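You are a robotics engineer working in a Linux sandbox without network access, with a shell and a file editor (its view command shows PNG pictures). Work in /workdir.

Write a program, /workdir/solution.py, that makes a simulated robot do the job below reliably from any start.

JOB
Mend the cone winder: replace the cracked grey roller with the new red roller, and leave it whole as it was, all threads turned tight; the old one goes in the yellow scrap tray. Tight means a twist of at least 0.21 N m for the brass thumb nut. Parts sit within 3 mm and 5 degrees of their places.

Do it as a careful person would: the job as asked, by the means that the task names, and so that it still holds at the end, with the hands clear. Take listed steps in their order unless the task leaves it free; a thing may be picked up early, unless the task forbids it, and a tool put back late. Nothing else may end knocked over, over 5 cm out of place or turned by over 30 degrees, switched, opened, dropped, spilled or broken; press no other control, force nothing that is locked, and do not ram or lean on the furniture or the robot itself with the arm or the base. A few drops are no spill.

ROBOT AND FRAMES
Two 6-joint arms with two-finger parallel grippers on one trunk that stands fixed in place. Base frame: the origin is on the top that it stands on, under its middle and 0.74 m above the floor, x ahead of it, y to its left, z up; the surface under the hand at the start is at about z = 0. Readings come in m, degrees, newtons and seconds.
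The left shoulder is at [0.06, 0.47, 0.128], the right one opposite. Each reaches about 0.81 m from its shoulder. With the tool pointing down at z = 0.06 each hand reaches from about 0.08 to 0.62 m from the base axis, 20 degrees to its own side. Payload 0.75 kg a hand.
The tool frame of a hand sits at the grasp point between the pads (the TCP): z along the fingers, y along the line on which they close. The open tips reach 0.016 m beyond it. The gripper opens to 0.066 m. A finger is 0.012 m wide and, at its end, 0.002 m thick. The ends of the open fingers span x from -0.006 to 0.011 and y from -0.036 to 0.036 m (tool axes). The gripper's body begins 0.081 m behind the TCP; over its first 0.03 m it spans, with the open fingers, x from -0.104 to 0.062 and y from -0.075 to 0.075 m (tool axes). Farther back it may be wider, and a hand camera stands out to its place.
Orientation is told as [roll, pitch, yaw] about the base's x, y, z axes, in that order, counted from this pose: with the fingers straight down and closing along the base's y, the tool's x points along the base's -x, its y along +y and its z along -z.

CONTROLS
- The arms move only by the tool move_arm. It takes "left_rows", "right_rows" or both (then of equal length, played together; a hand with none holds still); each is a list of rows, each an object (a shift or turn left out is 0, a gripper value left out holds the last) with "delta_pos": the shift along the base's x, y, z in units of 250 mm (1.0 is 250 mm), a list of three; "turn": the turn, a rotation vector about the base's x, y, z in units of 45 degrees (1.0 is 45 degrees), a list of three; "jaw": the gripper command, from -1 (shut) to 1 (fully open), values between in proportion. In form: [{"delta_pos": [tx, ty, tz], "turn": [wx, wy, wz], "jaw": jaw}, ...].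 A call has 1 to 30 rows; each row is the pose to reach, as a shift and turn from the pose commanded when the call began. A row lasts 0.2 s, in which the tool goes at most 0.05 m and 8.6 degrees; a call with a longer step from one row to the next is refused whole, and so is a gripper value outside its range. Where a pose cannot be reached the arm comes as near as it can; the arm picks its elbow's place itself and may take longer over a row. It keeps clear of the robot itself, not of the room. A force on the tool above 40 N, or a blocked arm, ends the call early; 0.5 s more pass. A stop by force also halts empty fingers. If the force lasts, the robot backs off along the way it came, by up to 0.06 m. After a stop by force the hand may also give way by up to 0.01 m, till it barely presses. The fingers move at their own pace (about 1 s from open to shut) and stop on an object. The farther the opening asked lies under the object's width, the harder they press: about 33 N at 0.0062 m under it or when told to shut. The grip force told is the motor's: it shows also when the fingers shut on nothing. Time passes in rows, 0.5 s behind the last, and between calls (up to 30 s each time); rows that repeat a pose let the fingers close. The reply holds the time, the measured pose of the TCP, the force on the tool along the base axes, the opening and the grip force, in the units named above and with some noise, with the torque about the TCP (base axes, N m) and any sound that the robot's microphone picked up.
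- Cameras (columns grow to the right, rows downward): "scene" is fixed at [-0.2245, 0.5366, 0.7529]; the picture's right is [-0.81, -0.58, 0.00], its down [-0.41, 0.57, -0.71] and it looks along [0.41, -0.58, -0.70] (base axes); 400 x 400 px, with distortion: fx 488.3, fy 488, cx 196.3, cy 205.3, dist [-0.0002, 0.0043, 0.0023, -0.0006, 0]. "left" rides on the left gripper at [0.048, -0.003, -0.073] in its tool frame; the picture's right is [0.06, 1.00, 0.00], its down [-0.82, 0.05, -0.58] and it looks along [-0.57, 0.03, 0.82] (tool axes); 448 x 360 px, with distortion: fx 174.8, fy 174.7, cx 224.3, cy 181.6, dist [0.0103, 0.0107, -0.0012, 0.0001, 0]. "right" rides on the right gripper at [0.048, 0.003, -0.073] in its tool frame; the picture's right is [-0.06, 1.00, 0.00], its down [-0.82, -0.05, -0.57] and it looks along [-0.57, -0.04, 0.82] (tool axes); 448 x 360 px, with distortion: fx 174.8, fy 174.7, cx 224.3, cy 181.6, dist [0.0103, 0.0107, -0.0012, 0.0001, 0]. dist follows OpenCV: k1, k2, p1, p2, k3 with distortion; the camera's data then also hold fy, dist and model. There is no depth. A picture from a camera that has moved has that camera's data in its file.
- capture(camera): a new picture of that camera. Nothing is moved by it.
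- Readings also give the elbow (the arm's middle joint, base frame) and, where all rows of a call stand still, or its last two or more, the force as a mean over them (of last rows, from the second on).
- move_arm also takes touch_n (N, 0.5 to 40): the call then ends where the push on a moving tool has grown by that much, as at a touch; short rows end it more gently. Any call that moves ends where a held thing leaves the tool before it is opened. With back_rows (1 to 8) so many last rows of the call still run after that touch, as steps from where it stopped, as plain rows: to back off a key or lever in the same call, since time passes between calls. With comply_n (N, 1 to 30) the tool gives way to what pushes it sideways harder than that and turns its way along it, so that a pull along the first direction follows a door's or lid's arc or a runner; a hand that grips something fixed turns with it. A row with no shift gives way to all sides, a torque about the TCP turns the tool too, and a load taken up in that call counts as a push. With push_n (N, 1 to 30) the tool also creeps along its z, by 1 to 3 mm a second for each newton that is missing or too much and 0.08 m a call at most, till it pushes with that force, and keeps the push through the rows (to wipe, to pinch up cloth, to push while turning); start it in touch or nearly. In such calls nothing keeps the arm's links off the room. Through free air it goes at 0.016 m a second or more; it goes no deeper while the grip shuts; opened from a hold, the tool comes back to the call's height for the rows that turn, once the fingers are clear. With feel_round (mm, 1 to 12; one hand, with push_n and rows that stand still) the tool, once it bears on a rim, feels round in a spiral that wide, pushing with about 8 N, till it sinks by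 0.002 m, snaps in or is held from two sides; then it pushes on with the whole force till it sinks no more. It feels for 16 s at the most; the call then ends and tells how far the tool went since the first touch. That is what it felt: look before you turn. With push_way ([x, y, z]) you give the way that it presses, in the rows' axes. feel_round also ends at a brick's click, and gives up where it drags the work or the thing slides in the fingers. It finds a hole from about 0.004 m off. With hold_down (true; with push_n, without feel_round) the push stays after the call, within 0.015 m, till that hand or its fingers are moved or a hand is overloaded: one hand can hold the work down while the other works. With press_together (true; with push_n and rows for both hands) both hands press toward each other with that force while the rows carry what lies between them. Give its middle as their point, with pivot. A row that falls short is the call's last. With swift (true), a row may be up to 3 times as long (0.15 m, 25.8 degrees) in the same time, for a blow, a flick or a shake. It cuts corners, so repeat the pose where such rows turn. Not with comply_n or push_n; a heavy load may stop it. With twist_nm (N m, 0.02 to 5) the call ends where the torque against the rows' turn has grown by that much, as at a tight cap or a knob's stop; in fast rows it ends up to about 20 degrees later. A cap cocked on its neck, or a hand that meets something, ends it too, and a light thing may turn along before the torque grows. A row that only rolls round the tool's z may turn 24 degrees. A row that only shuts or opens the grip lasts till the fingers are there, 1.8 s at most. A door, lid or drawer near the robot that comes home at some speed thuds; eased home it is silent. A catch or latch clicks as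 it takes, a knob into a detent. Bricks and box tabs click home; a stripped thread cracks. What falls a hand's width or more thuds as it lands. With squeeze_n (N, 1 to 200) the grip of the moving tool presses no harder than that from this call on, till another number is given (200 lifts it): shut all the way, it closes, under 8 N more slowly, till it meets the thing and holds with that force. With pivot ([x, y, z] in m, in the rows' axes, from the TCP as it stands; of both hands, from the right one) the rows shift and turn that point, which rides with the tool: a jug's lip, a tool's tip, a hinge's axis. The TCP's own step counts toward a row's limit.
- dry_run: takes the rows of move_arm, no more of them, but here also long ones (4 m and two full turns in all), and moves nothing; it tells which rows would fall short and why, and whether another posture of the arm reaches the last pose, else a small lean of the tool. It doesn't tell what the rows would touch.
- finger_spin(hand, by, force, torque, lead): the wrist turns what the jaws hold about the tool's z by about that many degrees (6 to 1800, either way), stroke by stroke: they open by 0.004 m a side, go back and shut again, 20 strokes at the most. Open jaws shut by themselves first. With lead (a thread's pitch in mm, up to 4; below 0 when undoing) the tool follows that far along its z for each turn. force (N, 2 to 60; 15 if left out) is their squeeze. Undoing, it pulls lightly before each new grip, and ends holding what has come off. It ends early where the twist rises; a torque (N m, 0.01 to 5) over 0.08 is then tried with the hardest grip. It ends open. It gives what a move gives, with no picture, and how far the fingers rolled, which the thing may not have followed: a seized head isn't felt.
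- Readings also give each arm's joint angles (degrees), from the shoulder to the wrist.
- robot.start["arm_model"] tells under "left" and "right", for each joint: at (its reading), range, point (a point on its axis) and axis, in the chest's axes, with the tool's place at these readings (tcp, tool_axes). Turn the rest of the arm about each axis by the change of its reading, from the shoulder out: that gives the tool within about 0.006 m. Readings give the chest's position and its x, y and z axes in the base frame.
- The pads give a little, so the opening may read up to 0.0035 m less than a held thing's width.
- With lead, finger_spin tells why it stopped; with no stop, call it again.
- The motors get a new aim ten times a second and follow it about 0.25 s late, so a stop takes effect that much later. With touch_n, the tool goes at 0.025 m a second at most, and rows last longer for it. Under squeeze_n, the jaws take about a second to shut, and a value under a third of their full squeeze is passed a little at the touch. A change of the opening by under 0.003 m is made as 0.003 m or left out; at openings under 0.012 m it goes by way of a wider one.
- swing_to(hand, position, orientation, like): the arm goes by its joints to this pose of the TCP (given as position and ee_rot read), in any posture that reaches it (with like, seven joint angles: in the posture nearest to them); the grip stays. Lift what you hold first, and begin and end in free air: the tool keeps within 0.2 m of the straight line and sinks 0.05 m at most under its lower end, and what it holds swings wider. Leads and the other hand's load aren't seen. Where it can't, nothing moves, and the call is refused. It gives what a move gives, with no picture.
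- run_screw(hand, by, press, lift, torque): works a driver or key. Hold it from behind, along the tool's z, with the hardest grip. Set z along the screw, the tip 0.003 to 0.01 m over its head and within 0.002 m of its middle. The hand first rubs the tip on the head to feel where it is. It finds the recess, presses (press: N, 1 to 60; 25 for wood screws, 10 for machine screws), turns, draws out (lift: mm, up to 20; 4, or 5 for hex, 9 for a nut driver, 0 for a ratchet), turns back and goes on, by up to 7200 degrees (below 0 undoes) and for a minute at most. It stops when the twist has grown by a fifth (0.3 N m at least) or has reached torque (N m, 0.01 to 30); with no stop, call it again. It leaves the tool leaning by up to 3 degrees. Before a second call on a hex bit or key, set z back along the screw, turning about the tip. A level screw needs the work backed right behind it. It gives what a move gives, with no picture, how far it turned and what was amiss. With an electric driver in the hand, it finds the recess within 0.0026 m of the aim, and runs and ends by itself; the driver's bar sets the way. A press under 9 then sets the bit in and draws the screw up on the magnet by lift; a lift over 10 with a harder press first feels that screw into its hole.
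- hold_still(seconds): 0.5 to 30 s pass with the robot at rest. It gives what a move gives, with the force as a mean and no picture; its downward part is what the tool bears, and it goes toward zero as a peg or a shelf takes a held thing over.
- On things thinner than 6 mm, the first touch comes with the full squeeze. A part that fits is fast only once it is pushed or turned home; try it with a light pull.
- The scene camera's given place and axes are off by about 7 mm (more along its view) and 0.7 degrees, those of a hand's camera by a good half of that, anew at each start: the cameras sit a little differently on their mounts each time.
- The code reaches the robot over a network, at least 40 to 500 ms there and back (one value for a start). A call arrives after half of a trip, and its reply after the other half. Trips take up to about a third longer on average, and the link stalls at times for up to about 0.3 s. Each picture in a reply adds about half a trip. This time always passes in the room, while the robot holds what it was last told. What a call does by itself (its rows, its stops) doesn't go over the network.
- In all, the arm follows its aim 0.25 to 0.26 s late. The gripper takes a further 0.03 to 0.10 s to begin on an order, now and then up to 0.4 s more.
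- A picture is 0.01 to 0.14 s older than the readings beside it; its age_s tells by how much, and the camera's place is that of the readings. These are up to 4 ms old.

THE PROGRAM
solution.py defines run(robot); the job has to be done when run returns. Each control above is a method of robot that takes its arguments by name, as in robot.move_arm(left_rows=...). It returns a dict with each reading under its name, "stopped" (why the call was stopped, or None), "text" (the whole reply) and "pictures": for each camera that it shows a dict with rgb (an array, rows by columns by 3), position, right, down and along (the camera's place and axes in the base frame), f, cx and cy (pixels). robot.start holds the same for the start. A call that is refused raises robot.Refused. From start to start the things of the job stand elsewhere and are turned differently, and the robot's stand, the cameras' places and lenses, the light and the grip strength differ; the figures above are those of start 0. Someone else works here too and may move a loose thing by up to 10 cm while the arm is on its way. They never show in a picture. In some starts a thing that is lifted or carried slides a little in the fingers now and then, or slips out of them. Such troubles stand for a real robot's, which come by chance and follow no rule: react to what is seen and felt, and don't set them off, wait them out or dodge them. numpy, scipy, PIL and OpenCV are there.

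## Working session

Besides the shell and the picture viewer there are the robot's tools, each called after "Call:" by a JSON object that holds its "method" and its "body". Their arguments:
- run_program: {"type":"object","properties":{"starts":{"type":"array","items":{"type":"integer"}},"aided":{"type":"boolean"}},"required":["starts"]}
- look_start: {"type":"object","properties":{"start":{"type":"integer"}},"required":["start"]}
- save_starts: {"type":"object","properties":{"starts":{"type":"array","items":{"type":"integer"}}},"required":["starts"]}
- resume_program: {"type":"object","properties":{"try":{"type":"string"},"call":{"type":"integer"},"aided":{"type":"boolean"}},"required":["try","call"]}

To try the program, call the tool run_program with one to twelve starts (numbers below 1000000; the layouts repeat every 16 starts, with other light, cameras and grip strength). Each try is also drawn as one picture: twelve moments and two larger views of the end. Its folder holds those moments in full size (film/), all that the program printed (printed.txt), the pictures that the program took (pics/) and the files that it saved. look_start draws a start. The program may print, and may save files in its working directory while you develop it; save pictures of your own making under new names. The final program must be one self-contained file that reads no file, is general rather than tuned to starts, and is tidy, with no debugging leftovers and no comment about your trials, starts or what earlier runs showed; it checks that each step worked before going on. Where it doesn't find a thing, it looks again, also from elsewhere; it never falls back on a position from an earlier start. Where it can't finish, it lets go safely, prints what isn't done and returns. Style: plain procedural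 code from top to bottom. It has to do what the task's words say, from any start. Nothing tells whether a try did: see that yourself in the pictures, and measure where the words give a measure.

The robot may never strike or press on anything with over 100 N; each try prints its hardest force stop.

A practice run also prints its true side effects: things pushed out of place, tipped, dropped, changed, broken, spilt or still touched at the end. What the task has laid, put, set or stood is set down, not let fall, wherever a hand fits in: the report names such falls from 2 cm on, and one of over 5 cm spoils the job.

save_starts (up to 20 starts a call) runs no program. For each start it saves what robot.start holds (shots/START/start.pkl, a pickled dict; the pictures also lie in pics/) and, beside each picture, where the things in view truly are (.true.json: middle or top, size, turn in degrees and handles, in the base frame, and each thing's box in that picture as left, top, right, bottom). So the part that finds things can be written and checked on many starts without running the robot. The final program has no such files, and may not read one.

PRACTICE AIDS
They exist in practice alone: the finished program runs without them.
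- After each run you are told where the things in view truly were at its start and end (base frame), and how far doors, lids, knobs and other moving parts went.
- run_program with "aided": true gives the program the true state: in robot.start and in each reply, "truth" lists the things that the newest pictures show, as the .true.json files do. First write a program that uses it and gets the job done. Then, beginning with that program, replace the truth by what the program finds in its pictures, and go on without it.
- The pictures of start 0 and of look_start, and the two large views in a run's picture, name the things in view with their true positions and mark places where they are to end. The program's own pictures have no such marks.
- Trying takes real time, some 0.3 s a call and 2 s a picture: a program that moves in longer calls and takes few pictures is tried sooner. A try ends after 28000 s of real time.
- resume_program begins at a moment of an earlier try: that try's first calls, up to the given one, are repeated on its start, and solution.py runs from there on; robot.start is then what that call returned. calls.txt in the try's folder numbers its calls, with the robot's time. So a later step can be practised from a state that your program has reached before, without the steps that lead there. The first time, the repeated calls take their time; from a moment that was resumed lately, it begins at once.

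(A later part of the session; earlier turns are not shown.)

```bash
cd /workdir && cat src/a_geom.py src/b_arm.py
```

```text
"""Mend the cone winder: swap the cracked grey roller for the new red one."""
from types import SimpleNamespace

import cv2
import numpy as np
from scipy import ndimage
from scipy.spatial.transform import Rotation

MM = 1e-3
DEG = np.pi / 180


# ---------------------------------------------------------------- poses

def frame(rot=None, pos=(0, 0, 0)):
    pose = np.eye(4)
    if rot is not None:
        pose[:3, :3] = rot
    pose[:3, 3] = pos
    return pose


def turn(vector):
    return cv2.Rodrigues(np.array(vector, float))[0]


def shift(x, y, z):
    return frame(pos=(x, y, z))


def twist(six):
    return frame(turn(six[3:]), six[:3])


def flat(x, y, yaw=0.0, z=0.0):
    """The pose of a thing that stands upright."""
    return frame(turn([0, 0, yaw]), (x, y, z))


def down(yaw, lean=0.0):
    """The pose of a tool that points down, its tips leaning away from its camera."""
    return frame(turn([0, 0, yaw]) @ turn([0, -lean, 0]) @ np.diag([-1.0, 1.0, -1.0]))


def inverse(pose):
    return frame(pose[:3, :3].T, -pose[:3, :3].T @ pose[:3, 3])


def apply(pose, points):
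    return np.asarray(points) @ pose[:3, :3].T + pose[:3, 3]


def gap(a, b):
    """The shift and the turn from pose a to pose b, in their common axes."""
    return np.r_[b[:3, 3] - a[:3, 3], Rotation.from_matrix(b[:3, :3] @ a[:3, :3].T).as_rotvec()]


def moved(pose, six):
    return frame(turn(six[3:]) @ pose[:3, :3], pose[:3, 3] + six[:3])


def raised(pose, height):
    return shift(0, 0, height) @ pose


def yaw_of(pose):
    return np.arctan2(-pose[0, 1], pose[1, 1])


def wrap(angle, period=2 * np.pi):
    return (angle + period / 2) % period - period / 2


def squared_up(axes):
    u, _, vt = np.linalg.svd(np.array(axes, float).T)
    return u @ vt


def solve(residuals, start, sigma, mean=None, soft=None, rounds=4):
    """Robust Gauss-Newton with a Gaussian prior; gives the values and their information matrix."""
    x = np.array(start, float)
    sigma = np.asarray(sigma, float)
    mean = np.zeros(len(x)) if mean is None else mean
    for _ in range(rounds):
        r = residuals(x)
        jac = np.array([(residuals(x + 1e-6 * e) - r) / 1e-6 for e in np.eye(len(x))]).T
        step = np.zeros(len(x))
        for _ in range(3):
            weight = np.ones(len(r)) if soft is None else 1 / (1 + ((r + jac @ step) / soft) ** 2)
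            info = jac.T @ (jac * weight[:, None])
            step = -np.linalg.solve(info + np.diag(sigma ** -2), jac.T @ (weight * r) + (x - mean) / sigma ** 2)
        x += step
    return x, info


# ---------------------------------------------------------------- arms

JOINTS = [0, 1, 3, 4, 5, 6]                                     # the third reading is no joint
RUB = np.array([0.27, 0.7, 2.1, 0.08, 0.37, 0.05])              # each joint's friction, in N m
LOAD_RUB = np.array([0, 0.29, 0, 0, 0, 0])                      # and how much more per N m of weight
TRAIL = np.array([0.5, 0.39, 0.145, 0.8, 0.33, 3.0]) * DEG      # how far it trails its command per N m of that
SAG = np.array([0, 0.14, 0.07, 0, 0, 0]) * DEG                  # per N m of weight, seen by the motors
LEAST = np.array([0, 0.5, 0.2, 0, 0, 0]) * DEG                  # the heavy joints make no smaller steps
FELT = [1, 2, 4]                                                # the joints whose friction shows in the readings
OPEN = 0.066

# An arm's calibration: camera mount (6), joint zeros (6), unread flex per N m (6).
CAL_MEAN = np.r_[np.zeros(12), np.array([0, 0.05, 0.05, 0.3, 0.3, 0]) * DEG]
CAL_SIGMA = np.r_[[4 * MM] * 3, [0.4 * DEG] * 3, [2.5 * DEG] * 6,
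                  np.array([0.001, 0.04, 0.04, 0.4, 0.4, 0.001]) * DEG]


def read_pose(reply, name):
    rot = Rotation.from_euler("xyz", reply[name + "_ee_rot"], degrees=True).as_matrix()
    return frame(rot, reply[name + "_position"]) @ down(0)


def camera_pose(picture):
    return frame(squared_up([picture["right"], picture["down"], picture["along"]]), picture["position"])


def make_arm(robot, name):
    start = robot.start
    model = start["arm_model"][name]
    chest = frame(squared_up(start["chest axes"]), start["chest position"])
    axes = np.array(model["axis"])[JOINTS] @ chest[:3, :3].T
    arm = SimpleNamespace(
        robot=robot, name=name, zero=np.array(model["at"])[JOINTS] * DEG,
        axes=axes / np.linalg.norm(axes, axis=1)[:, None], points=apply(chest, np.array(model["point"])[JOINTS]),
        home=chest @ frame(squared_up(model["tool_axes"]), model["tcp"]),
        mount=inverse(read_pose(start, name)) @ camera_pose(start["pictures"][name]),
        cal=CAL_MEAN.copy(), play=np.zeros(6), jaw=1.0, held=None, grip=None, tied=False, winder=None)
    take_reply(arm, start)
    arm.aim = aim_for(arm, arm.q, arm.play)
    return arm


def forward(arm, q):
    """The tool's pose, the Jacobian and the joints' places at these joint angles."""
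    pose, axes, points = np.eye(4), [], []
    for axis, point, angle in zip(arm.axes, arm.points, q - arm.zero):
        axes.append(pose[:3, :3] @ axis)
        points.append(apply(pose, point))
        rot = turn(axis * angle)
        pose = pose @ frame(rot, point - rot @ point)
    pose = pose @ arm.home
    axes, points = np.array(axes), np.array(points)
    return pose, np.vstack([np.cross(axes, pose[:3, 3] - points).T, axes.T]), points


def backward(arm, pose, q):
    """Joint angles near q that reach the pose, or come as near as they can."""
    for _ in range(25):
        now, jac, _ = forward(arm, q)
        miss = gap(now, pose)
        if np.abs(miss).max() < 2e-5:
            break
        step = np.linalg.solve(jac.T @ jac + 1e-6 * np.eye(6), jac.T @ miss)
        q = q + step * min(1, 0.3 / np.abs(step).max())
    return q


def weight_torque(arm, q):
    pose, jac, points = forward(arm, q)
    masses = [(2, 0.8, (points[1] + points[2]) / 2), (4, 0.9, (points[2] + points[4]) / 2),
              (6, 0.9, apply(pose, [0, 0, -0.12]))]
    torque = np.zeros(6)
    for count, mass, centre in masses:
        lever = np.cross(centre - points[:count], [0, 0, -9.81 * mass])
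        torque[:count] += (jac[3:, :count].T * lever).sum(1)
    return torque


def bend(cal, torque):
    """How far the true joint angles lie from the motors' readings."""
    return cal[6:12] + cal[12:18] * torque


def true_pose(arm, q):
    return forward(arm, q + bend(arm.cal, weight_torque(arm, q)))[0]


def true_mount(arm, cal):
    return moved(arm.mount, cal[:6])


def take_reply(arm, reply):
    name = arm.name
    arm.reply = reply
    arm.q = backward(arm, read_pose(reply, name), np.array(reply[name + "_joint angles"])[JOINTS] * DEG)
    arm.pose = true_pose(arm, arm.q)
    arm.width = reply[name + "_gripper_width"]
    _, jac, points = forward(arm, arm.q)
    levers = np.cross(jac[3:].T, points[4] - points)
    arm.effort = (0.1 * weight_torque(arm, arm.q) - levers @ reply[name + "_contact_force"]
                  - jac[3:].T @ reply[name + "_ft_torque"])


def friction(arm, q):
    return RUB + LOAD_RUB * np.abs(weight_torque(arm, q))


def support(arm):
    """The upward force on the tool that the friction of shoulder and elbow doesn't explain."""
    rub = friction(arm, arm.q)
    forces = -(arm.effort - np.clip(arm.effort, -rub, rub))[1:3] / forward(arm, arm.q)[1][2, 1:3]
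    return forces[np.abs(forces).argmax()]


def aim_for(arm, q, play):
    return q + play - SAG * weight_torque(arm, q)


def joints_for(arm, pose, q):
    """The readings near q at which the tool truly has this pose."""
    offset = bend(arm.cal, weight_torque(arm, q))
    return backward(arm, pose, q + offset) - offset


def rows_for(arm, aims):
    origin = forward(arm, arm.aim)[0]
    steps = [gap(origin, forward(arm, aim)[0]) for aim in aims]
    return {arm.name + "_rows": [{"delta_pos": list(step[:3] / 0.25), "turn": list(step[3:] / (45 * DEG)),
                                  "jaw": arm.jaw} for step in steps]}


def reaches(arm, *poses):
    """Whether the arm gets through these poses without meeting the robot itself."""
    return "short" not in arm.robot.dry_run(**rows_for(arm, [joints_for(arm, pose, arm.q) for pose in poses]))["text"]


def send(arm, path, plays, **options):
    """Runs a path of joint angles, each commanded that far ahead of its joint as plays tell."""
    offset = arm.aim - aim_for(arm, arm.q, arm.play)
    aims = [aim_for(arm, q, play) + offset for q, play in zip(path, plays)]
    take_reply(arm, arm.robot.move_arm(**rows_for(arm, aims), **options))
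    stopped = bool(arm.reply["stopped"])
    arm.aim, arm.play = aims[-1], path[-1] + plays[-1] - arm.q
    if stopped:
        arm.play = SAG * weight_torque(arm, arm.q)
        arm.aim = arm.q
    if not arm.tied:
        band = TRAIL * friction(arm, arm.q)
        arm.play = np.clip(arm.play, -band, band)
        arm.play[FELT] = np.clip(TRAIL * arm.effort, -2 * band, 2 * band)[FELT]
        arm.aim = arm.aim + (1 if stopped else 0.2) * (aim_for(arm, arm.q, arm.play) - arm.aim)
    return not stopped


def follow(arm, poses, **options):
    """Runs through these true poses, leading each joint by its friction."""
    path, plays = [], []
    q, play = arm.q, arm.play
    for pose in poses:
        ahead = joints_for(arm, pose, q)
        band = TRAIL * friction(arm, ahead)
        play = np.clip(play + 12 * (ahead - q), -band, band)
        q = ahead
        path.append(q)
        plays.append(play)
    return send(arm, path, plays, **options)


def travel(arm, goal, pace=0.03, **options):
    """A straight move that starts and ends gently; pace is its longest row."""
    way = gap(arm.pose, goal)
    length = max(np.linalg.norm(way[:3]) / pace, np.linalg.norm(way[3:]) / (6 * DEG))
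    count = int(np.ceil(1.5 * length)) + 3
    if count > 30:
        return travel(arm, moved(arm.pose, way / 2), pace, **options) and travel(arm, goal, pace, **options)
    t = np.arange(1, count + 1) / count
    return follow(arm, [moved(arm.pose, way * u) for u in t * t * (3 - 2 * t)], **options)


def miss_at(pose, goal, point):
    """The shift and turn left from pose to goal, at a point that rides with the tool."""
    return gap(pose @ shift(*point), goal @ shift(*point))


def step_to(arm, q, pace=2 * MM, **options):
    """A short move by the joints; one that isn't to move is left slack."""
    step, band = q - arm.q, TRAIL * friction(arm, q)
    band[1:3] += np.clip(np.sign(step) * arm.play - band, 0, [0, 1.6 * DEG, 0.6 * DEG, 0, 0, 0])[1:3]
    play = np.clip(10 * step, -band, band)
    way = gap(forward(arm, arm.q + arm.play)[0], forward(arm, q + play)[0])
    count = int(np.clip(max(np.linalg.norm(way[:3]) / pace, np.linalg.norm(way[3:]) / (7.5 * DEG)) + 1, 2, 28))
    parts = np.r_[1:count + 1, count, count] / count
    return send(arm, [arm.q + step * u for u in parts],
                [arm.play + (play - arm.play) * min(1, 2 * u) for u in parts], **options)


def nudge(arm, goal, point=(0, 0, 0), rise=None, **options):
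    """Brings the point over its goal and rises by so much, if it can be without the heavy joints."""
    goal = raised(goal, 0 if rise is None else rise - miss_at(arm.pose, goal, point)[2])
    for resting in ([], [1], [1, 2])[2 if rise == 0 else 0:]:
        q, free = arm.q.copy(), np.setdiff1d(range(6), resting)
        weight = 1 / np.array([0.1 * MM, 0.1 * MM, 0.1 * MM if 2 in free else 1, 0.4 * DEG, 0.4 * DEG, 0.1 * DEG])
        for _ in range(4):
            pose, jac = true_pose(arm, q), forward(arm, q)[1]
            jac[:3] += np.cross(jac[3:].T, pose[:3, :3] @ point).T
            miss = miss_at(pose, goal, point)
            q[free] += np.linalg.lstsq(jac[:, free] * weight[:, None], miss * weight, rcond=None)[0]
        heaviest = len(resting) + 1
        if abs(q - arm.q)[heaviest] >= LEAST[heaviest] or abs(rise or 0) > 5 * MM:
            break
    return step_to(arm, q, **options)


def settle(arm, goal, point=(0, 0, 0), within=0.4 * MM, height=1.5 * MM, tries=8):
    """Brings the point that rides with the tool onto its place at a nearby goal; False if something is in the way."""
    for left in range(tries, 0, -1):
        miss = miss_at(arm.pose, goal, point)
        coarse = (abs(miss[2]) > height or np.hypot(*miss[3:5]) > 1 * DEG) and left > 2
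        if not coarse and np.hypot(*miss[:2]) < within and abs(miss[5]) < 0.6 * DEG:
            break
        if not nudge(arm, goal, point, None if coarse else 0):
            return False
    return np.linalg.norm(miss_at(arm.pose, goal, point)[:3]) < height + 3 * MM


def slide(arm, goal, point=(0, 0, 0), stride=8 * MM, force=4):
    """Goes straight up or down to the goal, keeping the point on its upright line; False if it is held back."""
    way = np.sign(miss_at(arm.pose, goal, point)[2])
    for _ in range(int(3 * abs(miss_at(arm.pose, goal, point)[2]) / stride) + 5):
        left = way * miss_at(arm.pose, goal, point)[2]
        if left < 1.2 * MM:
            return True
        if not nudge(arm, goal, point, way * left / np.ceil(left / stride)) or -way * support(arm) > force:
            return False
    return way * miss_at(arm.pose, goal, point)[2] < 3 * MM


def dip(arm, depth):
    """Lowers the tool a little by the shoulder alone, which keeps it best on its line."""
    q = arm.q.copy()
    q[1] -= depth / forward(arm, q)[1][2, 1]
    return step_to(arm, q)


def set_jaw(arm, width, **options):
    arm.jaw = float(np.clip(2 * width / OPEN - 1, -1, 1))
    take_reply(arm, arm.robot.move_arm(**{arm.name + "_rows": [{"jaw": arm.jaw}]}, **options))


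def capture(arm):
    """A picture from the hand's camera, with the arm's state at that moment."""
    picture = arm.robot.capture(camera=arm.name)["pictures"][arm.name]
    q = backward(arm, camera_pose(picture) @ inverse(arm.mount), arm.q)
    view = SimpleNamespace(picture=picture, image=picture["rgb"].astype(np.float32), q=q,
                           torque=weight_torque(arm, q), width=arm.width)
    aim_view(arm, view)
    return view


def aim_view(arm, view):
    view.tool = forward(arm, view.q + bend(arm.cal, view.torque))[0]
    view.camera = view.tool @ true_mount(arm, arm.cal)
```

```bash
cd /workdir && cat src/c_see.py src/e_cal.py; cat dev/resume.py
```

```text
# ---------------------------------------------------------------- outlines in pictures

def project(view, camera, points):
    pic = view.picture
    local = (np.asarray(points) - camera[:3, 3]) @ camera[:3, :3]
    depth = np.maximum(local[..., 2], MM)
    x, y = np.clip(local[..., 0] / depth, -3, 3), np.clip(local[..., 1] / depth, -3, 3)
    k1, k2, p1, p2, k3 = pic["dist"]
    r = x * x + y * y
    gain = 1 + r * (k1 + r * (k2 + r * k3))
    return np.stack([pic["cx"] + pic["f"] * (x * gain + 2 * p1 * x * y + p2 * (r + 2 * x * x)),
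                     pic["cy"] + pic["fy"] * (y * gain + p1 * (r + 2 * y * y) + 2 * p2 * x * y)], -1)


def sample(image, pixels, outside=None):
    pixels = pixels.astype(np.float32)
    border = cv2.BORDER_REPLICATE if outside is None else cv2.BORDER_CONSTANT
    return cv2.remap(image, pixels[..., 0], pixels[..., 1], cv2.INTER_LINEAR, borderMode=border,
                     borderValue=outside or 0)


def profiles(view, pixels, normals, steps):
    """The colours along each normal, averaged a little along the edge."""
    along = normals[:, ::-1] * [1, -1]
    line = steps[None, :, None] * normals[:, None]
    return sum(sample(view.image, (pixels + side * along)[:, None] + line) for side in (-1, 0, 1)) / 3


def find_edges(view, pixels, normals, tone, reach):
    """How far along each outward normal the tone ends, and how sharply."""
    steps = np.arange(-reach - 3, reach + 3.01, 0.5)
    light = np.log(profiles(view, pixels, normals, steps) + 12)
    slope = 2 * ndimage.gaussian_filter1d(light, 1.6, axis=1, order=1, mode="nearest")
    if tone == ANY:
        slope = np.linalg.norm(slope - 0.6 * slope.mean(2, keepdims=True), axis=2)
    else:
        slope = -slope @ np.array(tone)
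    best = np.argmax(slope * np.exp(-0.5 * (steps / (1.2 * reach)) ** 2) * (np.abs(steps) <= reach), axis=1)
    offset, strength = steps[best], slope[np.arange(len(best)), best]
    for _ in range(2):
        colours = profiles(view, pixels + offset[:, None] * normals, normals, np.arange(-2.5, 2.51, 0.5)) ** 2.2
        outer = colours[:, -2:].mean(1)
        contrast = colours[:, :2].mean(1) - outer
        cover = ((colours[:, 2:-2] - outer[:, None]) * contrast[:, None]).sum((1, 2))
        offset = offset + np.clip(0.5 * cover / ((contrast ** 2).sum(1) + 1e-6) - 1.75, -0.6, 0.6)
    return offset, strength


def corners_of(*bodies):
    return np.vstack([ring for body in bodies for ring in (body.low, body.high)])


def footprint(body):
    """The corners of a body as seen from above, counter-clockwise."""
    return cv2.convexHull(np.float32(corners_of(body)[:, :2]))[:, 0].astype(float)


def segments(body, eye):
    """The pairs of corners that make up a convex body's outline from this eye."""
    low, high = body.low, body.high
    n = len(low)
    i = np.arange(n)
    j = (i + 1) % n
    up = high.mean(0) - low.mean(0)
    side = (np.cross(low[j] - low, high - low) * (eye - low)).sum(1) > 0
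    top, bottom = up @ (eye - high[0]) > 0, up @ (eye - low[0]) < 0
    kinds = {"t": np.c_[i + n, j + n][side != top], "b": np.c_[i, j][side != bottom],
             "s": np.c_[j, j + n][side != side[j]]}
    return np.vstack([kinds[kind] for kind in body.edges])


def outline(view, camera, body):
    """Evenly spread points of the body's outline, their pixels and outward normals."""
    corners = corners_of(body)
    seen = project(view, camera, corners)
    pairs = segments(body, camera[:3, 3])
    lengths = np.clip(np.linalg.norm(seen[pairs[:, 1]] - seen[pairs[:, 0]], axis=1), 1e-6, 500)
    ends = np.r_[0, np.cumsum(lengths)]
    marks = np.arange(1.25, ends[-1], 2.5)
    k = np.searchsorted(ends, marks) - 1
    a, b = corners[pairs[k, 0]], corners[pairs[k, 1]]
    points = a + (b - a) * ((marks - ends[k]) / lengths[k])[:, None]
    pixels, normals = edge_normals(view, camera, points, b - a)
    inward = ((pixels - project(view, camera, corners.mean(0))) * normals).sum(1) < 0
    normals[inward] *= -1
    return points, pixels, normals


def edge_normals(view, camera, points, tangents):
    pixels = project(view, camera, points)
    normals = (project(view, camera, points + 1e-4 * tangents) - pixels)[:, ::-1] * [-1, 1]
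    return pixels, normals / (np.linalg.norm(normals, axis=1)[:, None] + 1e-12)


def cover(mask, view, camera, corners, margin=2):
    hull = cv2.convexHull(np.round(project(view, camera, corners)).astype(np.int32))
    cv2.fillConvexPoly(mask, hull, 1)
    if margin:
        cv2.polylines(mask, [hull], True, 1, 2 * margin + 1)


def hidden(view, things=(), margin=2):
    """The pixels that the fingers, the picture's rim and these (bodies, pose) pairs hide."""
    mask = np.ones(view.image.shape[:2], np.uint8)
    mask[3:-3, 3:-3] = 0
    if view.tool is not None:
        for corners in finger_hulls(view.width):
            cover(mask, view, view.camera, apply(view.tool, corners), margin)
    for bodies, pose in things:
        for body in bodies:
            cover(mask, view, view.camera, apply(pose, corners_of(body)), margin)
    return mask


def of_hue(view, hue):
    """The pixels that have this hue: the logarithms of red over green and of green over blue."""
    light = np.log(cv2.GaussianBlur(view.image, (0, 0), 0.7) + 10)
    return np.linalg.norm(light[..., :2] - light[..., 1:] - hue, axis=2) < 0.15 + 0.15 * np.hypot(*hue)


def filled_share(view, bodies, pose, mask, pixels):
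    """How much of what shows of the bodies is made up of these pixels."""
    inside = np.zeros_like(mask)
    for body in bodies:
        cover(inside, view, view.camera, apply(pose, corners_of(body)), 0)
    inside = inside > mask
    return (inside & pixels).sum() / max(inside.sum(), 1)


def is_free(mask, pixels):
    index = np.clip(np.round(pixels).astype(int), 0, [mask.shape[1] - 1, mask.shape[0] - 1])
    return mask[index[..., 1], index[..., 0]] == 0


def match_edges(view, bodies, pose, mask, reach):
    """Pairs the visible outlines of the bodies, listed front to back, with edges of the picture."""
    camera = inverse(pose) @ view.camera
    mask = mask.copy()
    found = [np.zeros((0, 8))]
    for body in bodies:
        if body.tone is not None and reach <= body.reach:
            points, pixels, normals = outline(view, camera, body)
            free = is_free(mask, pixels)
            if free.any():
                points, pixels, normals = points[free], pixels[free], normals[free]
                offset, strength = find_edges(view, pixels, normals, body.tone, reach)
                found.append(np.c_[points, pixels + offset[:, None] * normals, normals, strength > 0.025])
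        if body.hides:
            cover(mask, view, camera, corners_of(body))
    found = np.vstack(found)
    return found[found[:, 7] > 0, :7], len(found)


def edge_misses(view, camera, found):
    return ((project(view, camera, found[:, :3]) - found[:, 3:5]) * found[:, 5:7]).sum(1)


def fit(view, bodies, guess, sigma, mask, reaches=(8, 5, 3, 2), start=None):
    """Fits a thing's pose to the picture; sigma tells how far it may lie from the guess, in its own axes."""
    x = np.zeros(6) if start is None else gap(np.eye(4), inverse(guess) @ start)
    info, good, count = np.zeros((6, 6)), 0, 0
    for reach in reaches:
        found, count = match_edges(view, bodies, guess @ twist(x), mask, reach)
        if len(found) < 8:
            return SimpleNamespace(pose=guess, info=np.zeros((6, 6)), share=0.0, count=0)
        noise = max(1.0, reach / 2)

        def misses(y):
            return edge_misses(view, inverse(guess @ twist(y)) @ view.camera, found) / noise

        x, info = solve(misses, x, sigma, soft=0.45, rounds=2)
        good = int((np.abs(misses(x)) * noise < 0.7).sum())
    return SimpleNamespace(pose=guess @ twist(x), info=info, share=good / count, count=good)


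def plane_pixels(view, xs, ys, height):
    return project(view, view.camera, np.stack(np.meshgrid(xs, ys, [height], indexing="ij"), -1)[:, :, 0])


def edge_map(view, mask, xs, ys, height, tone):
    """The directions of the edges on a level plane: signed for a tone, else as doubled angles."""
    pixels = plane_pixels(view, xs, ys, height)
    light = cv2.GaussianBlur(np.log(sample(view.image, pixels) + 12), (0, 0), 1.2)
    dx, dy = np.gradient(light, axis=(0, 1))
    if tone == ANY:
        dx, dy = [d - 0.6 * d.mean(2, keepdims=True) for d in (dx, dy)]
        edges = ((dx + 1j * dy) ** 2).sum(2) / ((dx ** 2 + dy ** 2).sum(2) + 0.025 ** 2)
    else:
        edges = -(dx + 1j * dy) @ np.array(tone)
        edges /= np.hypot(np.abs(edges), 0.03)
    return edges * is_free(mask, pixels)


def level_rings(body):
    """The level rings that stand for a body in a search."""
    if np.ptp(body.high[:, 2]) > MM:
        ring = footprint(body)
        return [np.c_[ring, np.full(len(ring), corners_of(body)[:, 2].mean())]]
    return [body.high, body.low] if body.high[0, 2] - body.low[0, 2] > 0.03 else [body.high]


def ring_marks(ring, cell):
    """Evenly spread points of a level ring and its outward normals, as complex numbers."""
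    corners = np.r_[ring, ring[:1]] @ [1, 1j, 0]
    ends = np.r_[0, np.cumsum(np.abs(np.diff(corners)))]
    marks = np.arange(cell / 2, ends[-1], cell)
    sides = np.diff(corners)[np.searchsorted(ends, marks) - 1]
    return np.interp(marks, ends, corners), -1j * sides / np.abs(sides)


def search(view, bodies, mask, centre, radius, yaws, cell, count):
    """The upright poses within radius of centre that match the picture's edges best."""
    outlined = [b for b in bodies if b.tone is not None and b.reach > 5]
    half = int(np.hypot(*corners_of(*outlined)[:, :2].T).max() / cell) + 2
    steps = np.arange(-half - int(radius / cell), half + int(radius / cell) + 1) * cell
    xs, ys = centre[0] + steps, centre[1] + steps
    scores = np.zeros((len(yaws), len(steps) - 2 * half, len(steps) - 2 * half))
    for body in outlined:
        for ring in level_rings(body):
            edges = edge_map(view, mask, xs, ys, centre[2] + ring[0, 2], body.tone)
            points, normals = ring_marks(ring, cell)
            for score, spin in zip(scores, np.exp(1j * np.array(yaws))):
                pattern = np.zeros((2 * half + 1, 2 * half + 1), complex)
                index = np.round(points * spin / cell) + half * (1 + 1j)
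                np.add.at(pattern, (index.real.astype(int), index.imag.astype(int)),
                          (normals * spin) ** (2 if body.tone == ANY else 1))
                for part in (np.real, np.imag):
                    score += cv2.matchTemplate(np.float32(part(edges)), np.float32(part(pattern)), cv2.TM_CCORR)
    poses = []
    for _ in range(count):
        k, i, j = np.unravel_index(scores.argmax(), scores.shape)
        poses.append(flat(xs[i + half], ys[j + half], yaws[k], centre[2]))
        scores[:, max(i - 5, 0):i + 6, max(j - 5, 0):j + 6] = -np.inf
    return poses


# ---------------------------------------------------------------- calibration

def fit_fingers(arm, views):
    """Finds where the camera sits on the hand from the fingers' edges; gives that and its information."""
    steps = np.arange(-13, 13.1, 1.0) * MM
    grid = np.stack(np.meshgrid(steps, steps, steps), -1).reshape(-1, 3)
    score = -0.02 * (grid ** 2).sum(1) / (8 * MM) ** 2
    for view in views:
        points, tangents = finger_edges(view.width)
        normals = edge_normals(view, arm.mount, points, tangents)[1]
        light = cv2.GaussianBlur(np.log(view.image.mean(2) + 20), (0, 0), 1.2)
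        pixels = project(view, arm.mount, points[None] - grid[:, None])
        slope = sum(sample(cv2.Sobel(light, -1, 1 - k, k), pixels) * normals[:, k] for k in (0, 1))
        score += np.clip(slope / 0.4, -0.3, 1).mean(1) / len(views)
    x = np.r_[grid[score.argmax()], 0, 0, 0]
    for reach in (3, 2, 2):
        founds = []
        for view in views:
            points, tangents = finger_edges(view.width)
            pixels, normals = edge_normals(view, moved(arm.mount, x), points, tangents)
            offset, strength = find_edges(view, pixels, normals, DARK, reach)
            keep = (strength > 0.06) & (np.abs(pixels - [224, 180]) < [218, 174]).all(1)
            founds.append(np.c_[points, pixels + offset[:, None] * normals, normals][keep])

        def misses(y):
            each = [edge_misses(v, moved(arm.mount, y), found) for v, found in zip(views, founds)]
            return np.concatenate(each) / np.sqrt(len(views))

        x, info = solve(misses, x, CAL_SIGMA[:6], soft=0.4 / np.sqrt(len(views)), rounds=2)
    return x, info


def calibrate(arm, views, fits, fingers):
    """Solves for the arm's calibration from sightings of the winder; gives the winder's pose and each misfit."""
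    slack = np.diag(np.r_[[0.4 * MM] * 3, [0.12 * DEG] * 3] ** 2)
    sights = []
    for view, found in zip(views, fits):
        seen = inverse(view.camera) @ found.pose
        spread = np.linalg.inv(found.info + np.eye(6)) + slack
        sights.append((view, seen, np.linalg.cholesky(np.linalg.inv(spread)).T))
    mount, mount_info = fingers
    mount_root = np.linalg.cholesky(np.linalg.inv(
        np.linalg.inv(mount_info + np.eye(6)) + np.diag(np.r_[[0.5 * MM] * 3, [0.2 * DEG] * 3] ** 2))).T

    def misses(x):
        out = [mount_root @ (x[:6] - mount)]
        for view, seen, root in sights:
            camera = forward(arm, view.q + bend(x, view.torque))[0] @ true_mount(arm, x)
            out.append(root @ gap(np.eye(4), inverse(flat(*x[18:])) @ camera @ seen))
        return np.concatenate(out)

    rough = [*fits[-1].pose[:2, 3], yaw_of(fits[-1].pose)]
    x = np.r_[mount, arm.cal[6:], rough]
    sigma, mean = np.r_[CAL_SIGMA, 1, 1, 1], np.r_[CAL_MEAN, rough]
    x = solve(misses, x, sigma, mean, rounds=2)[0]
    x = solve(misses, x, sigma, mean, soft=3, rounds=2)[0]
    arm.cal = x[:18]
    arm.pose = true_pose(arm, arm.q)
    return flat(*x[18:]), np.linalg.norm(misses(x).reshape(-1, 6), axis=1)


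# resume.py RUN            -> lists states
# resume.py RUN IDX body.py -> builds solution.py that thaws that state and runs body(job)
import sys,pickle,base64,subprocess,zlib
run=sys.argv[1]
L=pickle.load(open('/workdir/runs/%s/log.pkl'%run,'rb'))
if len(sys.argv)==2:
    for i,(c,n,d) in enumerate(L[3]): print(i,c,n,d['right']['held'],d['left']['held'],list(d['fitted']))
    print('end',len(L[1]));sys.exit()
c,n,d=(len(L[1]),'end',L[4]) if sys.argv[2]=='end' else L[3][int(sys.argv[2])]
st={k:v for k,v in L[0].items()}
st['pictures']={k:{a:b for a,b in p.items() if a!='rgb'} for k,p in st['pictures'].items()}
blob=base64.b64encode(zlib.compress(pickle.dumps((d,st,c)))).decode()
body=open(sys.argv[3]).read()
open('/tmp/res.py','w').write('\n\n'+body+'''
def run(robot):
    import base64,zlib
    d,st,c=_pickle.loads(zlib.decompress(base64.b64decode(%r)))
    _J['start']=st;_LOG.extend([('skip',{},None)]*c)
    practice(_thaw(d,robot))
'''%blob)
subprocess.check_call(['./mk.sh','/tmp/res.py']);print('resume at call',c,n)
```

Call:
{"method": "run_program", "body": {"starts": [0,9,10,11]}}

```text
start 0: the program ran to its end; ended at 2305 s after 1148 calls; force stops 0; side effects: none; picture: runs/024_start0/film.png
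truly, at the start (base frame, m): blue winder base middle [0.163, 0.037, 0.052], turned -79.0 degrees; crank wheel middle [0.155, 0.082, 0.043], turned -79.0 degrees; new red roller middle [0.213, -0.262, 0.03], turned -116.0 degrees; bridge bar middle [0.169, 0.01, 0.044], turned -79.0 degrees; cream winding core middle [0.169, 0.01, 0.099], turned -79.0 degrees; brass thumb nut middle [0.122, 0.002, 0.055], turned -79.0 degrees; brass thumb nut middle [0.215, 0.019, 0.055], turned -79.0 degrees; cracked grey roller middle [0.169, 0.01, 0.042], turned -79.0 degrees; scrap top [0.16, 0.291, 0.004], turned -92.0 degrees; cone winder leaflet middle [0.43, -0.08, 0.133], turned -85.0 degrees; spares board middle [0.213, -0.262, 0.003], turned -116.0 degrees; yellow scrap tray middle [0.16, 0.291, 0.013], turned -92.0 degrees
truly, at the end (base frame, m): blue winder base middle [0.163, 0.036, 0.052], turned -80.0 degrees; crank wheel middle [0.155, 0.08, 0.043], turned -80.0 degrees; new red roller middle [0.167, 0.009, 0.042], turned -106.0 degrees; bridge bar middle [0.167, 0.009, 0.044], turned -79.0 degrees; cream winding core middle [0.167, 0.009, 0.099], turned -79.0 degrees; brass thumb nut middle [0.122, 0.0, 0.055], turned 144.0 degrees; brass thumb nut middle [0.214, 0.017, 0.055], turned 86.0 degrees; cracked grey roller middle [0.161, 0.29, 0.028], turned 27.0 degrees; scrap top [0.16, 0.289, 0.004], turned -92.0 degrees; yellow scrap tray middle [0.16, 0.289, 0.013], turned -92.0 degrees; spares board middle [0.213, -0.262, 0.003], turned -116.0 degrees; blue towel middle [0.29, 0.566, 0.026], its own corners [[0.234, 0.48, 0.009], [0.267, 0.535, 0.001], [0.325, 0.65, 0.001], [0.23, 0.53, 0.014]], 16% lying open; cone winder leaflet middle [0.43, -0.08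, 0.133], turned -85.0 degrees
 659  XX refit: the bar does not sit in its place
Trouble: the bar does not sit in its place.
The far nut is tight: the wrist read 0.46 N m.
The near nut is tight: the wrist read 0.45 N m.
The winder is mended.
cpu 26.4 calls 1148 pics 141

start 9: the program ran to its end; ended at 2170 s after 1097 calls; force stops 0; side effects: none; picture: runs/024_start9/film.png
truly, at the start (base frame, m): blue winder base middle [0.188, 0.035, 0.052], turned -85.0 degrees; crank wheel middle [0.184, 0.08, 0.043], turned -85.0 degrees; new red roller middle [0.108, -0.241, 0.03], turned -69.0 degrees; bridge bar middle [0.19, 0.008, 0.044], turned -85.0 degrees; cream winding core middle [0.19, 0.008, 0.099], turned -85.0 degrees; brass thumb nut middle [0.144, 0.004, 0.055], turned -85.0 degrees; brass thumb nut middle [0.237, 0.012, 0.055], turned -85.0 degrees; cracked grey roller middle [0.19, 0.008, 0.042], turned -85.0 degrees; scrap top [0.141, 0.266, 0.004], turned -65.0 degrees; cone winder leaflet middle [0.43, -0.029, 0.133], turned -104.0 degrees; yellow scrap tray middle [0.141, 0.266, 0.013], turned -65.0 degrees; spares board middle [0.108, -0.241, 0.003], turned -69.0 degrees; blue towel middle [0.29, 0.566, 0.026], its own corners [[0.234, 0.48, 0.009], [0.267, 0.535, 0.001], [0.325, 0.65, 0.001], [0.23, 0.53, 0.014]], 16% lying open
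truly, at the end (base frame, m): blue winder base middle [0.187, 0.031, 0.052], turned -86.0 degrees; crank wheel middle [0.183, 0.076, 0.043], turned -86.0 degrees; new red roller middle [0.188, 0.004, 0.042], turned -65.0 degrees; bridge bar middle [0.188, 0.004, 0.044], turned -86.0 degrees; cream winding core middle [0.189, 0.003, 0.099], turned -85.0 degrees; brass thumb nut middle [0.142, 0.0, 0.055], turned 119.0 degrees; brass thumb nut middle [0.236, 0.007, 0.055], turned 140.0 degrees; cracked grey roller middle [0.144, 0.268, 0.028], turned 11.0 degrees; scrap top [0.141, 0.266, 0.004], turned -65.0 degrees; yellow scrap tray middle [0.141, 0.266, 0.013], turned -65.0 degrees; spares board middle [0.107, -0.241, 0.003], turned -69.0 degrees; blue towel middle [0.29, 0.566, 0.026], its own corners [[0.234, 0.48, 0.009], [0.267, 0.535, 0.001], [0.325, 0.65, 0.001], [0.23, 0.53, 0.014]], 16% lying open; cone winder leaflet middle [0.43, -0.029, 0.133], turned -104.0 degrees
The far nut is tight: the wrist read 0.40 N m.
The near nut is tight: the wrist read 0.49 N m.
The winder is mended.
cpu 25.1 calls 1097 pics 125

start 10: the program ran to its end; ended at 2217 s after 1088 calls; force stops 0; side effects: none; picture: runs/024_start10/film.png
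truly, at the start (base frame, m): blue winder base middle [0.178, 0.034, 0.052], turned -116.0 degrees; crank wheel middle [0.198, 0.075, 0.043], turned -116.0 degrees; new red roller middle [0.105, -0.246, 0.03], turned -79.0 degrees; bridge bar middle [0.166, 0.009, 0.044], turned -116.0 degrees; cream winding core middle [0.166, 0.009, 0.099], turned -116.0 degrees; brass thumb nut middle [0.124, 0.03, 0.055], turned -116.0 degrees; brass thumb nut middle [0.209, -0.011, 0.055], turned -116.0 degrees; cracked grey roller middle [0.166, 0.009, 0.042], turned -116.0 degrees; scrap top [0.214, 0.289, 0.004], turned -100.0 degrees; cone winder leaflet middle [0.434, -0.035, 0.133], turned -93.0 degrees; yellow scrap tray middle [0.214, 0.289, 0.013], turned -100.0 degrees; spares board middle [0.105, -0.246, 0.003], turned -79.0 degrees
truly, at the end (base frame, m): blue winder base middle [0.178, 0.033, 0.052], turned -116.0 degrees; crank wheel middle [0.198, 0.073, 0.043], turned -116.0 degrees; new red roller middle [0.166, 0.009, 0.042], turned -104.0 degrees; bridge bar middle [0.166, 0.008, 0.044], turned -116.0 degrees; cream winding core middle [0.167, 0.008, 0.099], turned -115.0 degrees; brass thumb nut middle [0.124, 0.029, 0.055], turned 108.0 degrees; brass thumb nut middle [0.208, -0.012, 0.055], turned 15.0 degrees; cracked grey roller middle [0.216, 0.286, 0.028], turned 2.0 degrees; scrap top [0.216, 0.284, 0.004], turned -100.0 degrees; yellow scrap tray middle [0.216, 0.284, 0.013], turned -100.0 degrees; spares board middle [0.106, -0.246, 0.003], turned -79.0 degrees; blue towel middle [0.29, 0.566, 0.026], its own corners [[0.234, 0.48, 0.009], [0.267, 0.535, 0.001], [0.325, 0.65, 0.001], [0.23, 0.53, 0.014]], 16% lying open; cone winder leaflet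 middle [0.434, -0.035, 0.133], turned -93.0 degrees
The far nut is tight: the wrist read 0.45 N m.
The near nut is tight: the wrist read 0.42 N m.
The winder is mended.
cpu 25.7 calls 1088 pics 130

start 11: the program ran to its end; ended at 2463 s after 1154 calls; force stops 0; side effects: none; picture: runs/024_start11/film.png
truly, at the start (base frame, m): blue winder base middle [0.169, -0.015, 0.052], turned -73.0 degrees; crank wheel middle [0.156, 0.028, 0.043], turned -73.0 degrees; new red roller middle [0.159, -0.259, 0.03], turned -74.0 degrees; bridge bar middle [0.177, -0.041, 0.044], turned -73.0 degrees; cream winding core middle [0.177, -0.041, 0.099], turned -73.0 degrees; brass thumb nut middle [0.132, -0.055, 0.055], turned -73.0 degrees; brass thumb nut middle [0.222, -0.028, 0.055], turned -73.0 degrees; cracked grey roller middle [0.177, -0.041, 0.042], turned -73.0 degrees; scrap top [0.201, 0.265, 0.004], turned -85.0 degrees; cone winder leaflet middle [0.434, -0.015, 0.133], turned -88.0 degrees; spares board middle [0.159, -0.259, 0.003], turned -74.0 degrees; yellow scrap tray middle [0.201, 0.265, 0.013], turned -85.0 degrees
truly, at the end (base frame, m): blue winder base middle [0.169, -0.018, 0.052], turned -74.0 degrees; crank wheel middle [0.156, 0.025, 0.043], turned -74.0 degrees; new red roller middle [0.176, -0.044, 0.042], turned -57.0 degrees; bridge bar middle [0.177, -0.044, 0.044], turned -74.0 degrees; cream winding core middle [0.176, -0.045, 0.099], turned -72.0 degrees; brass thumb nut middle [0.131, -0.058, 0.055], turned 151.0 degrees; brass thumb nut middle [0.221, -0.031, 0.055], turned 152.0 degrees; cracked grey roller middle [0.201, 0.267, 0.028], turned 39.0 degrees; scrap top [0.202, 0.264, 0.004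], turned -85.0 degrees; yellow scrap tray middle [0.202, 0.264, 0.013], turned -85.0 degrees; spares board middle [0.159, -0.259, 0.003], turned -74.0 degrees; blue towel middle [0.29, 0.566, 0.026], its own corners [[0.234, 0.48, 0.009], [0.267, 0.535, 0.001], [0.325, 0.65, 0.001], [0.23, 0.53, 0.014]], 16% lying open; cone winder leaflet middle [0.434, -0.015, 0.133], turned -88.0 degrees
The far nut is tight: the wrist read 0.42 N m.
The near nut is tight: the wrist read 0.47 N m.
The winder is mended.
cpu 26.0 calls 1154 pics 127
```

```bash
cd /workdir && awk '$1>=590 && $1<=720' runs/024_start0/trace.txt | cut -c1-220
```

```text
 591   slide False [0.5 -0.8 -4.9 | -0.8 -0.0 0.1] w 14.3 F [ 3 17 10] b 6.9 Tz 0.04
 592   look f152 1.00/175 W [172.2 6.5 0.6 | -0.0 0.0 -80.1] held 0.66/53 grip [2.0 0.3 1.1 | -0.1 -0.8 0.1] seat [1.0 0.8 -0.3 | -0.1 -0.6 0.2]
 596  slide True [-1.2 -0.6 -1.3 | 0.2 0.0 0.1] w 31.5 F [-3 -6 -4] b 0.0 Tz -0.03
 597  look f153 0.97/186 W [172.1 6.5 0.4 | -0.0 0.1 -80.0]
 597  seat red roller f154 0.84/43 [-0.3 0.6 -0.8 | 0.0 -0.2 0.0]
 597 refit ['bar']
 597  take_from_table ['bar']
 597   locate ['bar']
 597    close_in ['bar']
 601     loose [('bar', [300.0, -591.0, -1.0], 90)] best ['f155 0.80/119 z-1']
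 604     loose [('bar', [300.0, -592.0, -0.0], 90)] best ['f160 0.81/167 z-0']
 607     loose [('bar', [300.0, -592.0, -1.0], 89)] best ['f165 0.77/193 z-1']
 612   slide True [0.8 0.1 1.0 | 0.0 -0.2 0.1] w 40.9 F [3 0 6] b 0.0 Tz 0.00
 616   settle True [-0.1 0.3 -0.0 | -0.1 -0.2 -0.2]
 619  took bar f170 0.67/161 grip [1.3 0.4 1.5 | -0.2 0.5 0.4] w 25.2
 619  put_on 
 622   carried at 112
 623   look f172 1.00/251 W [172.0 6.9 0.4 | 0.0 -0.1 -79.9] held 0.74/177 grip [1.2 0.4 1.0 | -0.1 -0.5 0.2] seat [0.1 -0.7 70.9 | -0.6 -0.8 -0.1]
 623   pass_tip 
 629    slide True [-0.0 0.6 -0.9 | 0.0 -0.1 0.1] w 25.2 F [ 0  1 -1] b 0.0 Tz 0.00
 630    look f174 0.98/292 W [171.6 7.1 0.4 | -0.2 -0.2 -79.8] held 0.76/183 grip [1.3 0.1 1.7 | -0.0 -1.3 -0.1] seat [0.0 -1.2 31.7 | 0.1 -1.0 -0.5]
 635    settle True [0.2 0.1 -0.9 | -0.1 0.0 0.2]
 636    dip 10.9 -> [0.0 -1.3 20.0 | -1.0 0.4 -0.1] w 25.2 F [-2 -8  2] b 0.0 Tz 0.00
 637    look f176 0.96/294 W [171.7 7.0 0.5 | -0.2 -0.3 -79.8] held 0.82/197 grip [1.2 0.2 1.0 | -0.0 -0.5 -0.1] seat [-0.1 -1.2 19.1 | -0.9 1.2 -0.1]
 637   pass_tip 
 638    dip -2.9 -> [-0.4 -0.1 23.5 | -0.6 1.3 -0.1] w 25.2 F [ 1  5 -7] b -0.5 Tz -0.02
 639    look f178 0.98/303 W [171.9 7.0 0.6 | -0.2 -0.2 -79.9] held 0.79/189 grip [1.3 0.2 1.0 | -0.0 -0.4 -0.2] seat [-0.4 0.0 23.4 | -0.7 1.4 -0.2]
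 647    settle True [-0.0 0.0 -3.6 | -0.0 -0.0 -0.0]
 648    dip 13.6 -> [-0.7 -1.1 11.9 | -1.2 0.7 -0.2] w 25.2 F [ -4 -17  -3] b 0.0 Tz -0.07
 649    look f180 0.95/269 W [171.7 7.4 0.7 | -0.2 -0.4 -79.9] held 0.79/189 grip [1.2 0.2 1.0 | -0.0 -0.4 -0.1] seat [-0.7 -1.6 11.7 | -1.1 0.6 -0.2]
 653   slide False [-1.0 -0.5 -11.5 | -0.3 0.1 0.1] w 25.2 F [ 2  6 20] b 13.4 Tz -0.06
 654   look f182 0.93/257 W [172.0 7.3 0.8 | -0.2 -0.4 -79.9] held 0.75/181 grip [1.2 0.1 1.2 | 0.0 -0.8 -0.3] seat [0.8 0.3 7.6 | 0.4 -0.5 -0.2]
 655   slide False [-0.8 -0.5 -11.4 | -0.5 0.1 0.1] w 25.2 F [-1 -9 18] b 15.6 Tz -0.05
 656   look f184 0.95/269 W [171.7 7.1 0.7 | -0.2 -0.4 -79.9] held 0.73/177 grip [1.3 0.2 1.2 | 0.0 -1.2 -0.4] seat [1.1 0.5 7.6 | 0.5 -0.6 -0.2]
 658  slide True [-1.2 -2.5 -3.7 | -1.7 0.6 0.0] w 41.3 F [ 0 -2 -9] b 0.0 Tz -0.05
 659  look f185 0.94/322 W [171.7 7.2 0.7 | -0.2 -0.2 -79.9]
 659  seat bar f186 0.91/199 [1.0 0.6 7.6 | -0.1 -0.3 -0.2]
 659  XX refit: the bar does not sit in its place
 659 recover ['bar']
 662  look f187 1.00/312 W [171.8 7.0 0.1 | -0.0 -0.0 -79.9]
 664  look f188 1.00/343 W [171.7 6.8 0.2 | -0.0 -0.0 -79.9]
 664  seat bar f192 0.94/144 [0.8 1.0 8.2 | -0.3 0.4 -0.2]
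 664 refit ['bar']
 664  take_off ['bar']
 666   look f193 1.00/364 W [171.8 7.0 0.4 | -0.1 -0.1 -79.9]
 668   look f194 0.98/324 W [171.7 6.9 0.3 | -0.2 -0.1 -79.8]
 673   slide True [-0.2 -0.5 0.3 | -0.8 -0.0 0.2] w 40.6 F [ 2 13  3] b 0.0 Tz 0.03
 674   settle True [-0.2 0.0 0.8 | -0.7 -0.0 -0.0]
 676   look f196 0.90/244 W [171.6 7.3 0.8 | -0.2 -0.3 -79.9] held 0.78/186 grip [0.9 0.1 1.1 | -0.7 -0.3 -0.3] seat [0.6 -1.6 7.6 | -0.1 -0.5 -0.2]
 676   draw_off 
 684    slide True [-0.9 -1.1 -2.7 | 0.1 -0.1 0.2] w 25.2 F [ -5 -14  -6] b 0.0 Tz -0.02
 685    look f198 1.00/252 W [171.8 7.0 0.2 | 0.0 -0.1 -79.9] held 0.71/171 grip [0.8 0.2 0.9 | -0.6 -0.3 -0.2] seat [1.3 1.7 69.1 | -0.2 0.3 -0.3]
 685  put_on 
 686   carried at 111
 687   look f200 1.00/250 W [171.7 6.9 0.1 | 0.1 -0.1 -79.9] held 0.66/159 grip [0.9 0.3 0.9 | -0.5 -0.3 -0.1] seat [1.1 1.8 70.8 | 0.2 0.3 0.0]
 687   pass_tip 
 693    slide True [0.3 0.8 4.3 | 0.4 -0.1 -0.0] w 25.2 F [0 1 5] b 0.0 Tz 0.01
 694    look f202 0.97/301 W [172.0 7.1 0.6 | -0.3 -0.2 -79.9] held 0.81/193 grip [1.0 0.1 1.1 | -0.5 -0.1 -0.3] seat [-1.1 -1.2 25.5 | -0.2 0.0 -0.2]
 699    settle True [0.1 -0.3 -1.2 | -0.0 -0.1 -0.0]
 700    dip 11.3 -> [-0.3 -1.0 18.2 | -1.3 0.6 -0.1] w 25.2 F [ 0 -1  4] b 0.0 Tz 0.03
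 701    look f204 0.97/292 W [171.8 7.2 0.3 | -0.2 -0.3 -79.8] held 0.81/194 grip [0.9 0.2 1.1 | -0.5 -0.1 -0.3] seat [-0.2 -1.1 18.5 | -1.2 0.6 -0.1]
 701   pass_tip 
 702    dip -3.5 -> [-0.7 -1.2 20.2 | -1.2 0.5 -0.3] w 25.2 F [ 2  9 -6] b -0.1 Tz 0.03
 703    look f206 0.98/296 W [171.7 7.1 0.5 | -0.3 -0.3 -79.8] held 0.79/190 grip [1.0 0.1 1.1 | -0.4 -0.0 -0.3] seat [-0.6 -1.2 19.9 | -1.2 0.5 -0.3]
 711    settle True [-0.0 1.0 -0.2 | 0.3 0.2 -0.1]
 712    dip 10.2 -> [-0.7 -1.4 10.3 | -1.3 0.2 -0.2] w 25.2 F [-2 -9  0] b 0.0 Tz -0.11
 713    look f208 0.94/265 W [171.6 7.3 0.7 | -0.3 -0.3 -79.9] held 0.79/190 grip [0.9 0.1 1.1 | -0.4 -0.3 -0.3] seat [-0.7 -1.6 10.1 | -1.2 0.0 -0.2]
 715   slide False [-0.0 -0.2 -11.7 | -0.0 0.1 0.2] w 25.2 F [ 4 20 10] b 8.9 Tz 0.02
 716   look f210 0.93/264 W [171.7 7.0 0.7 | -0.2 -0.4 -79.8] held 0.77/187 grip [0.9 0.2 1.1 | -0.4 -0.8 -0.4] seat [0.0 0.4 7.8 | 0.1 -0.6 -0.2]
 718   slide False [0.5 0.9 -3.8 | 0.1 0.2 -0.0] w 25.2 F [ -2 -15   8] b 7.0 Tz 0.01
 719   look f212 0.91/260 W [171.8 7.4 1.1 | -0.2 -0.1 -79.9] held 0.71/172 grip [0.9 0.1 1.6 | -0.3 -2.1 -0.4] seat [-0.7 -1.0 -0.1 | -0.3 -1.4 0.0]
```

View /workdir/runs/024_start0/film.png

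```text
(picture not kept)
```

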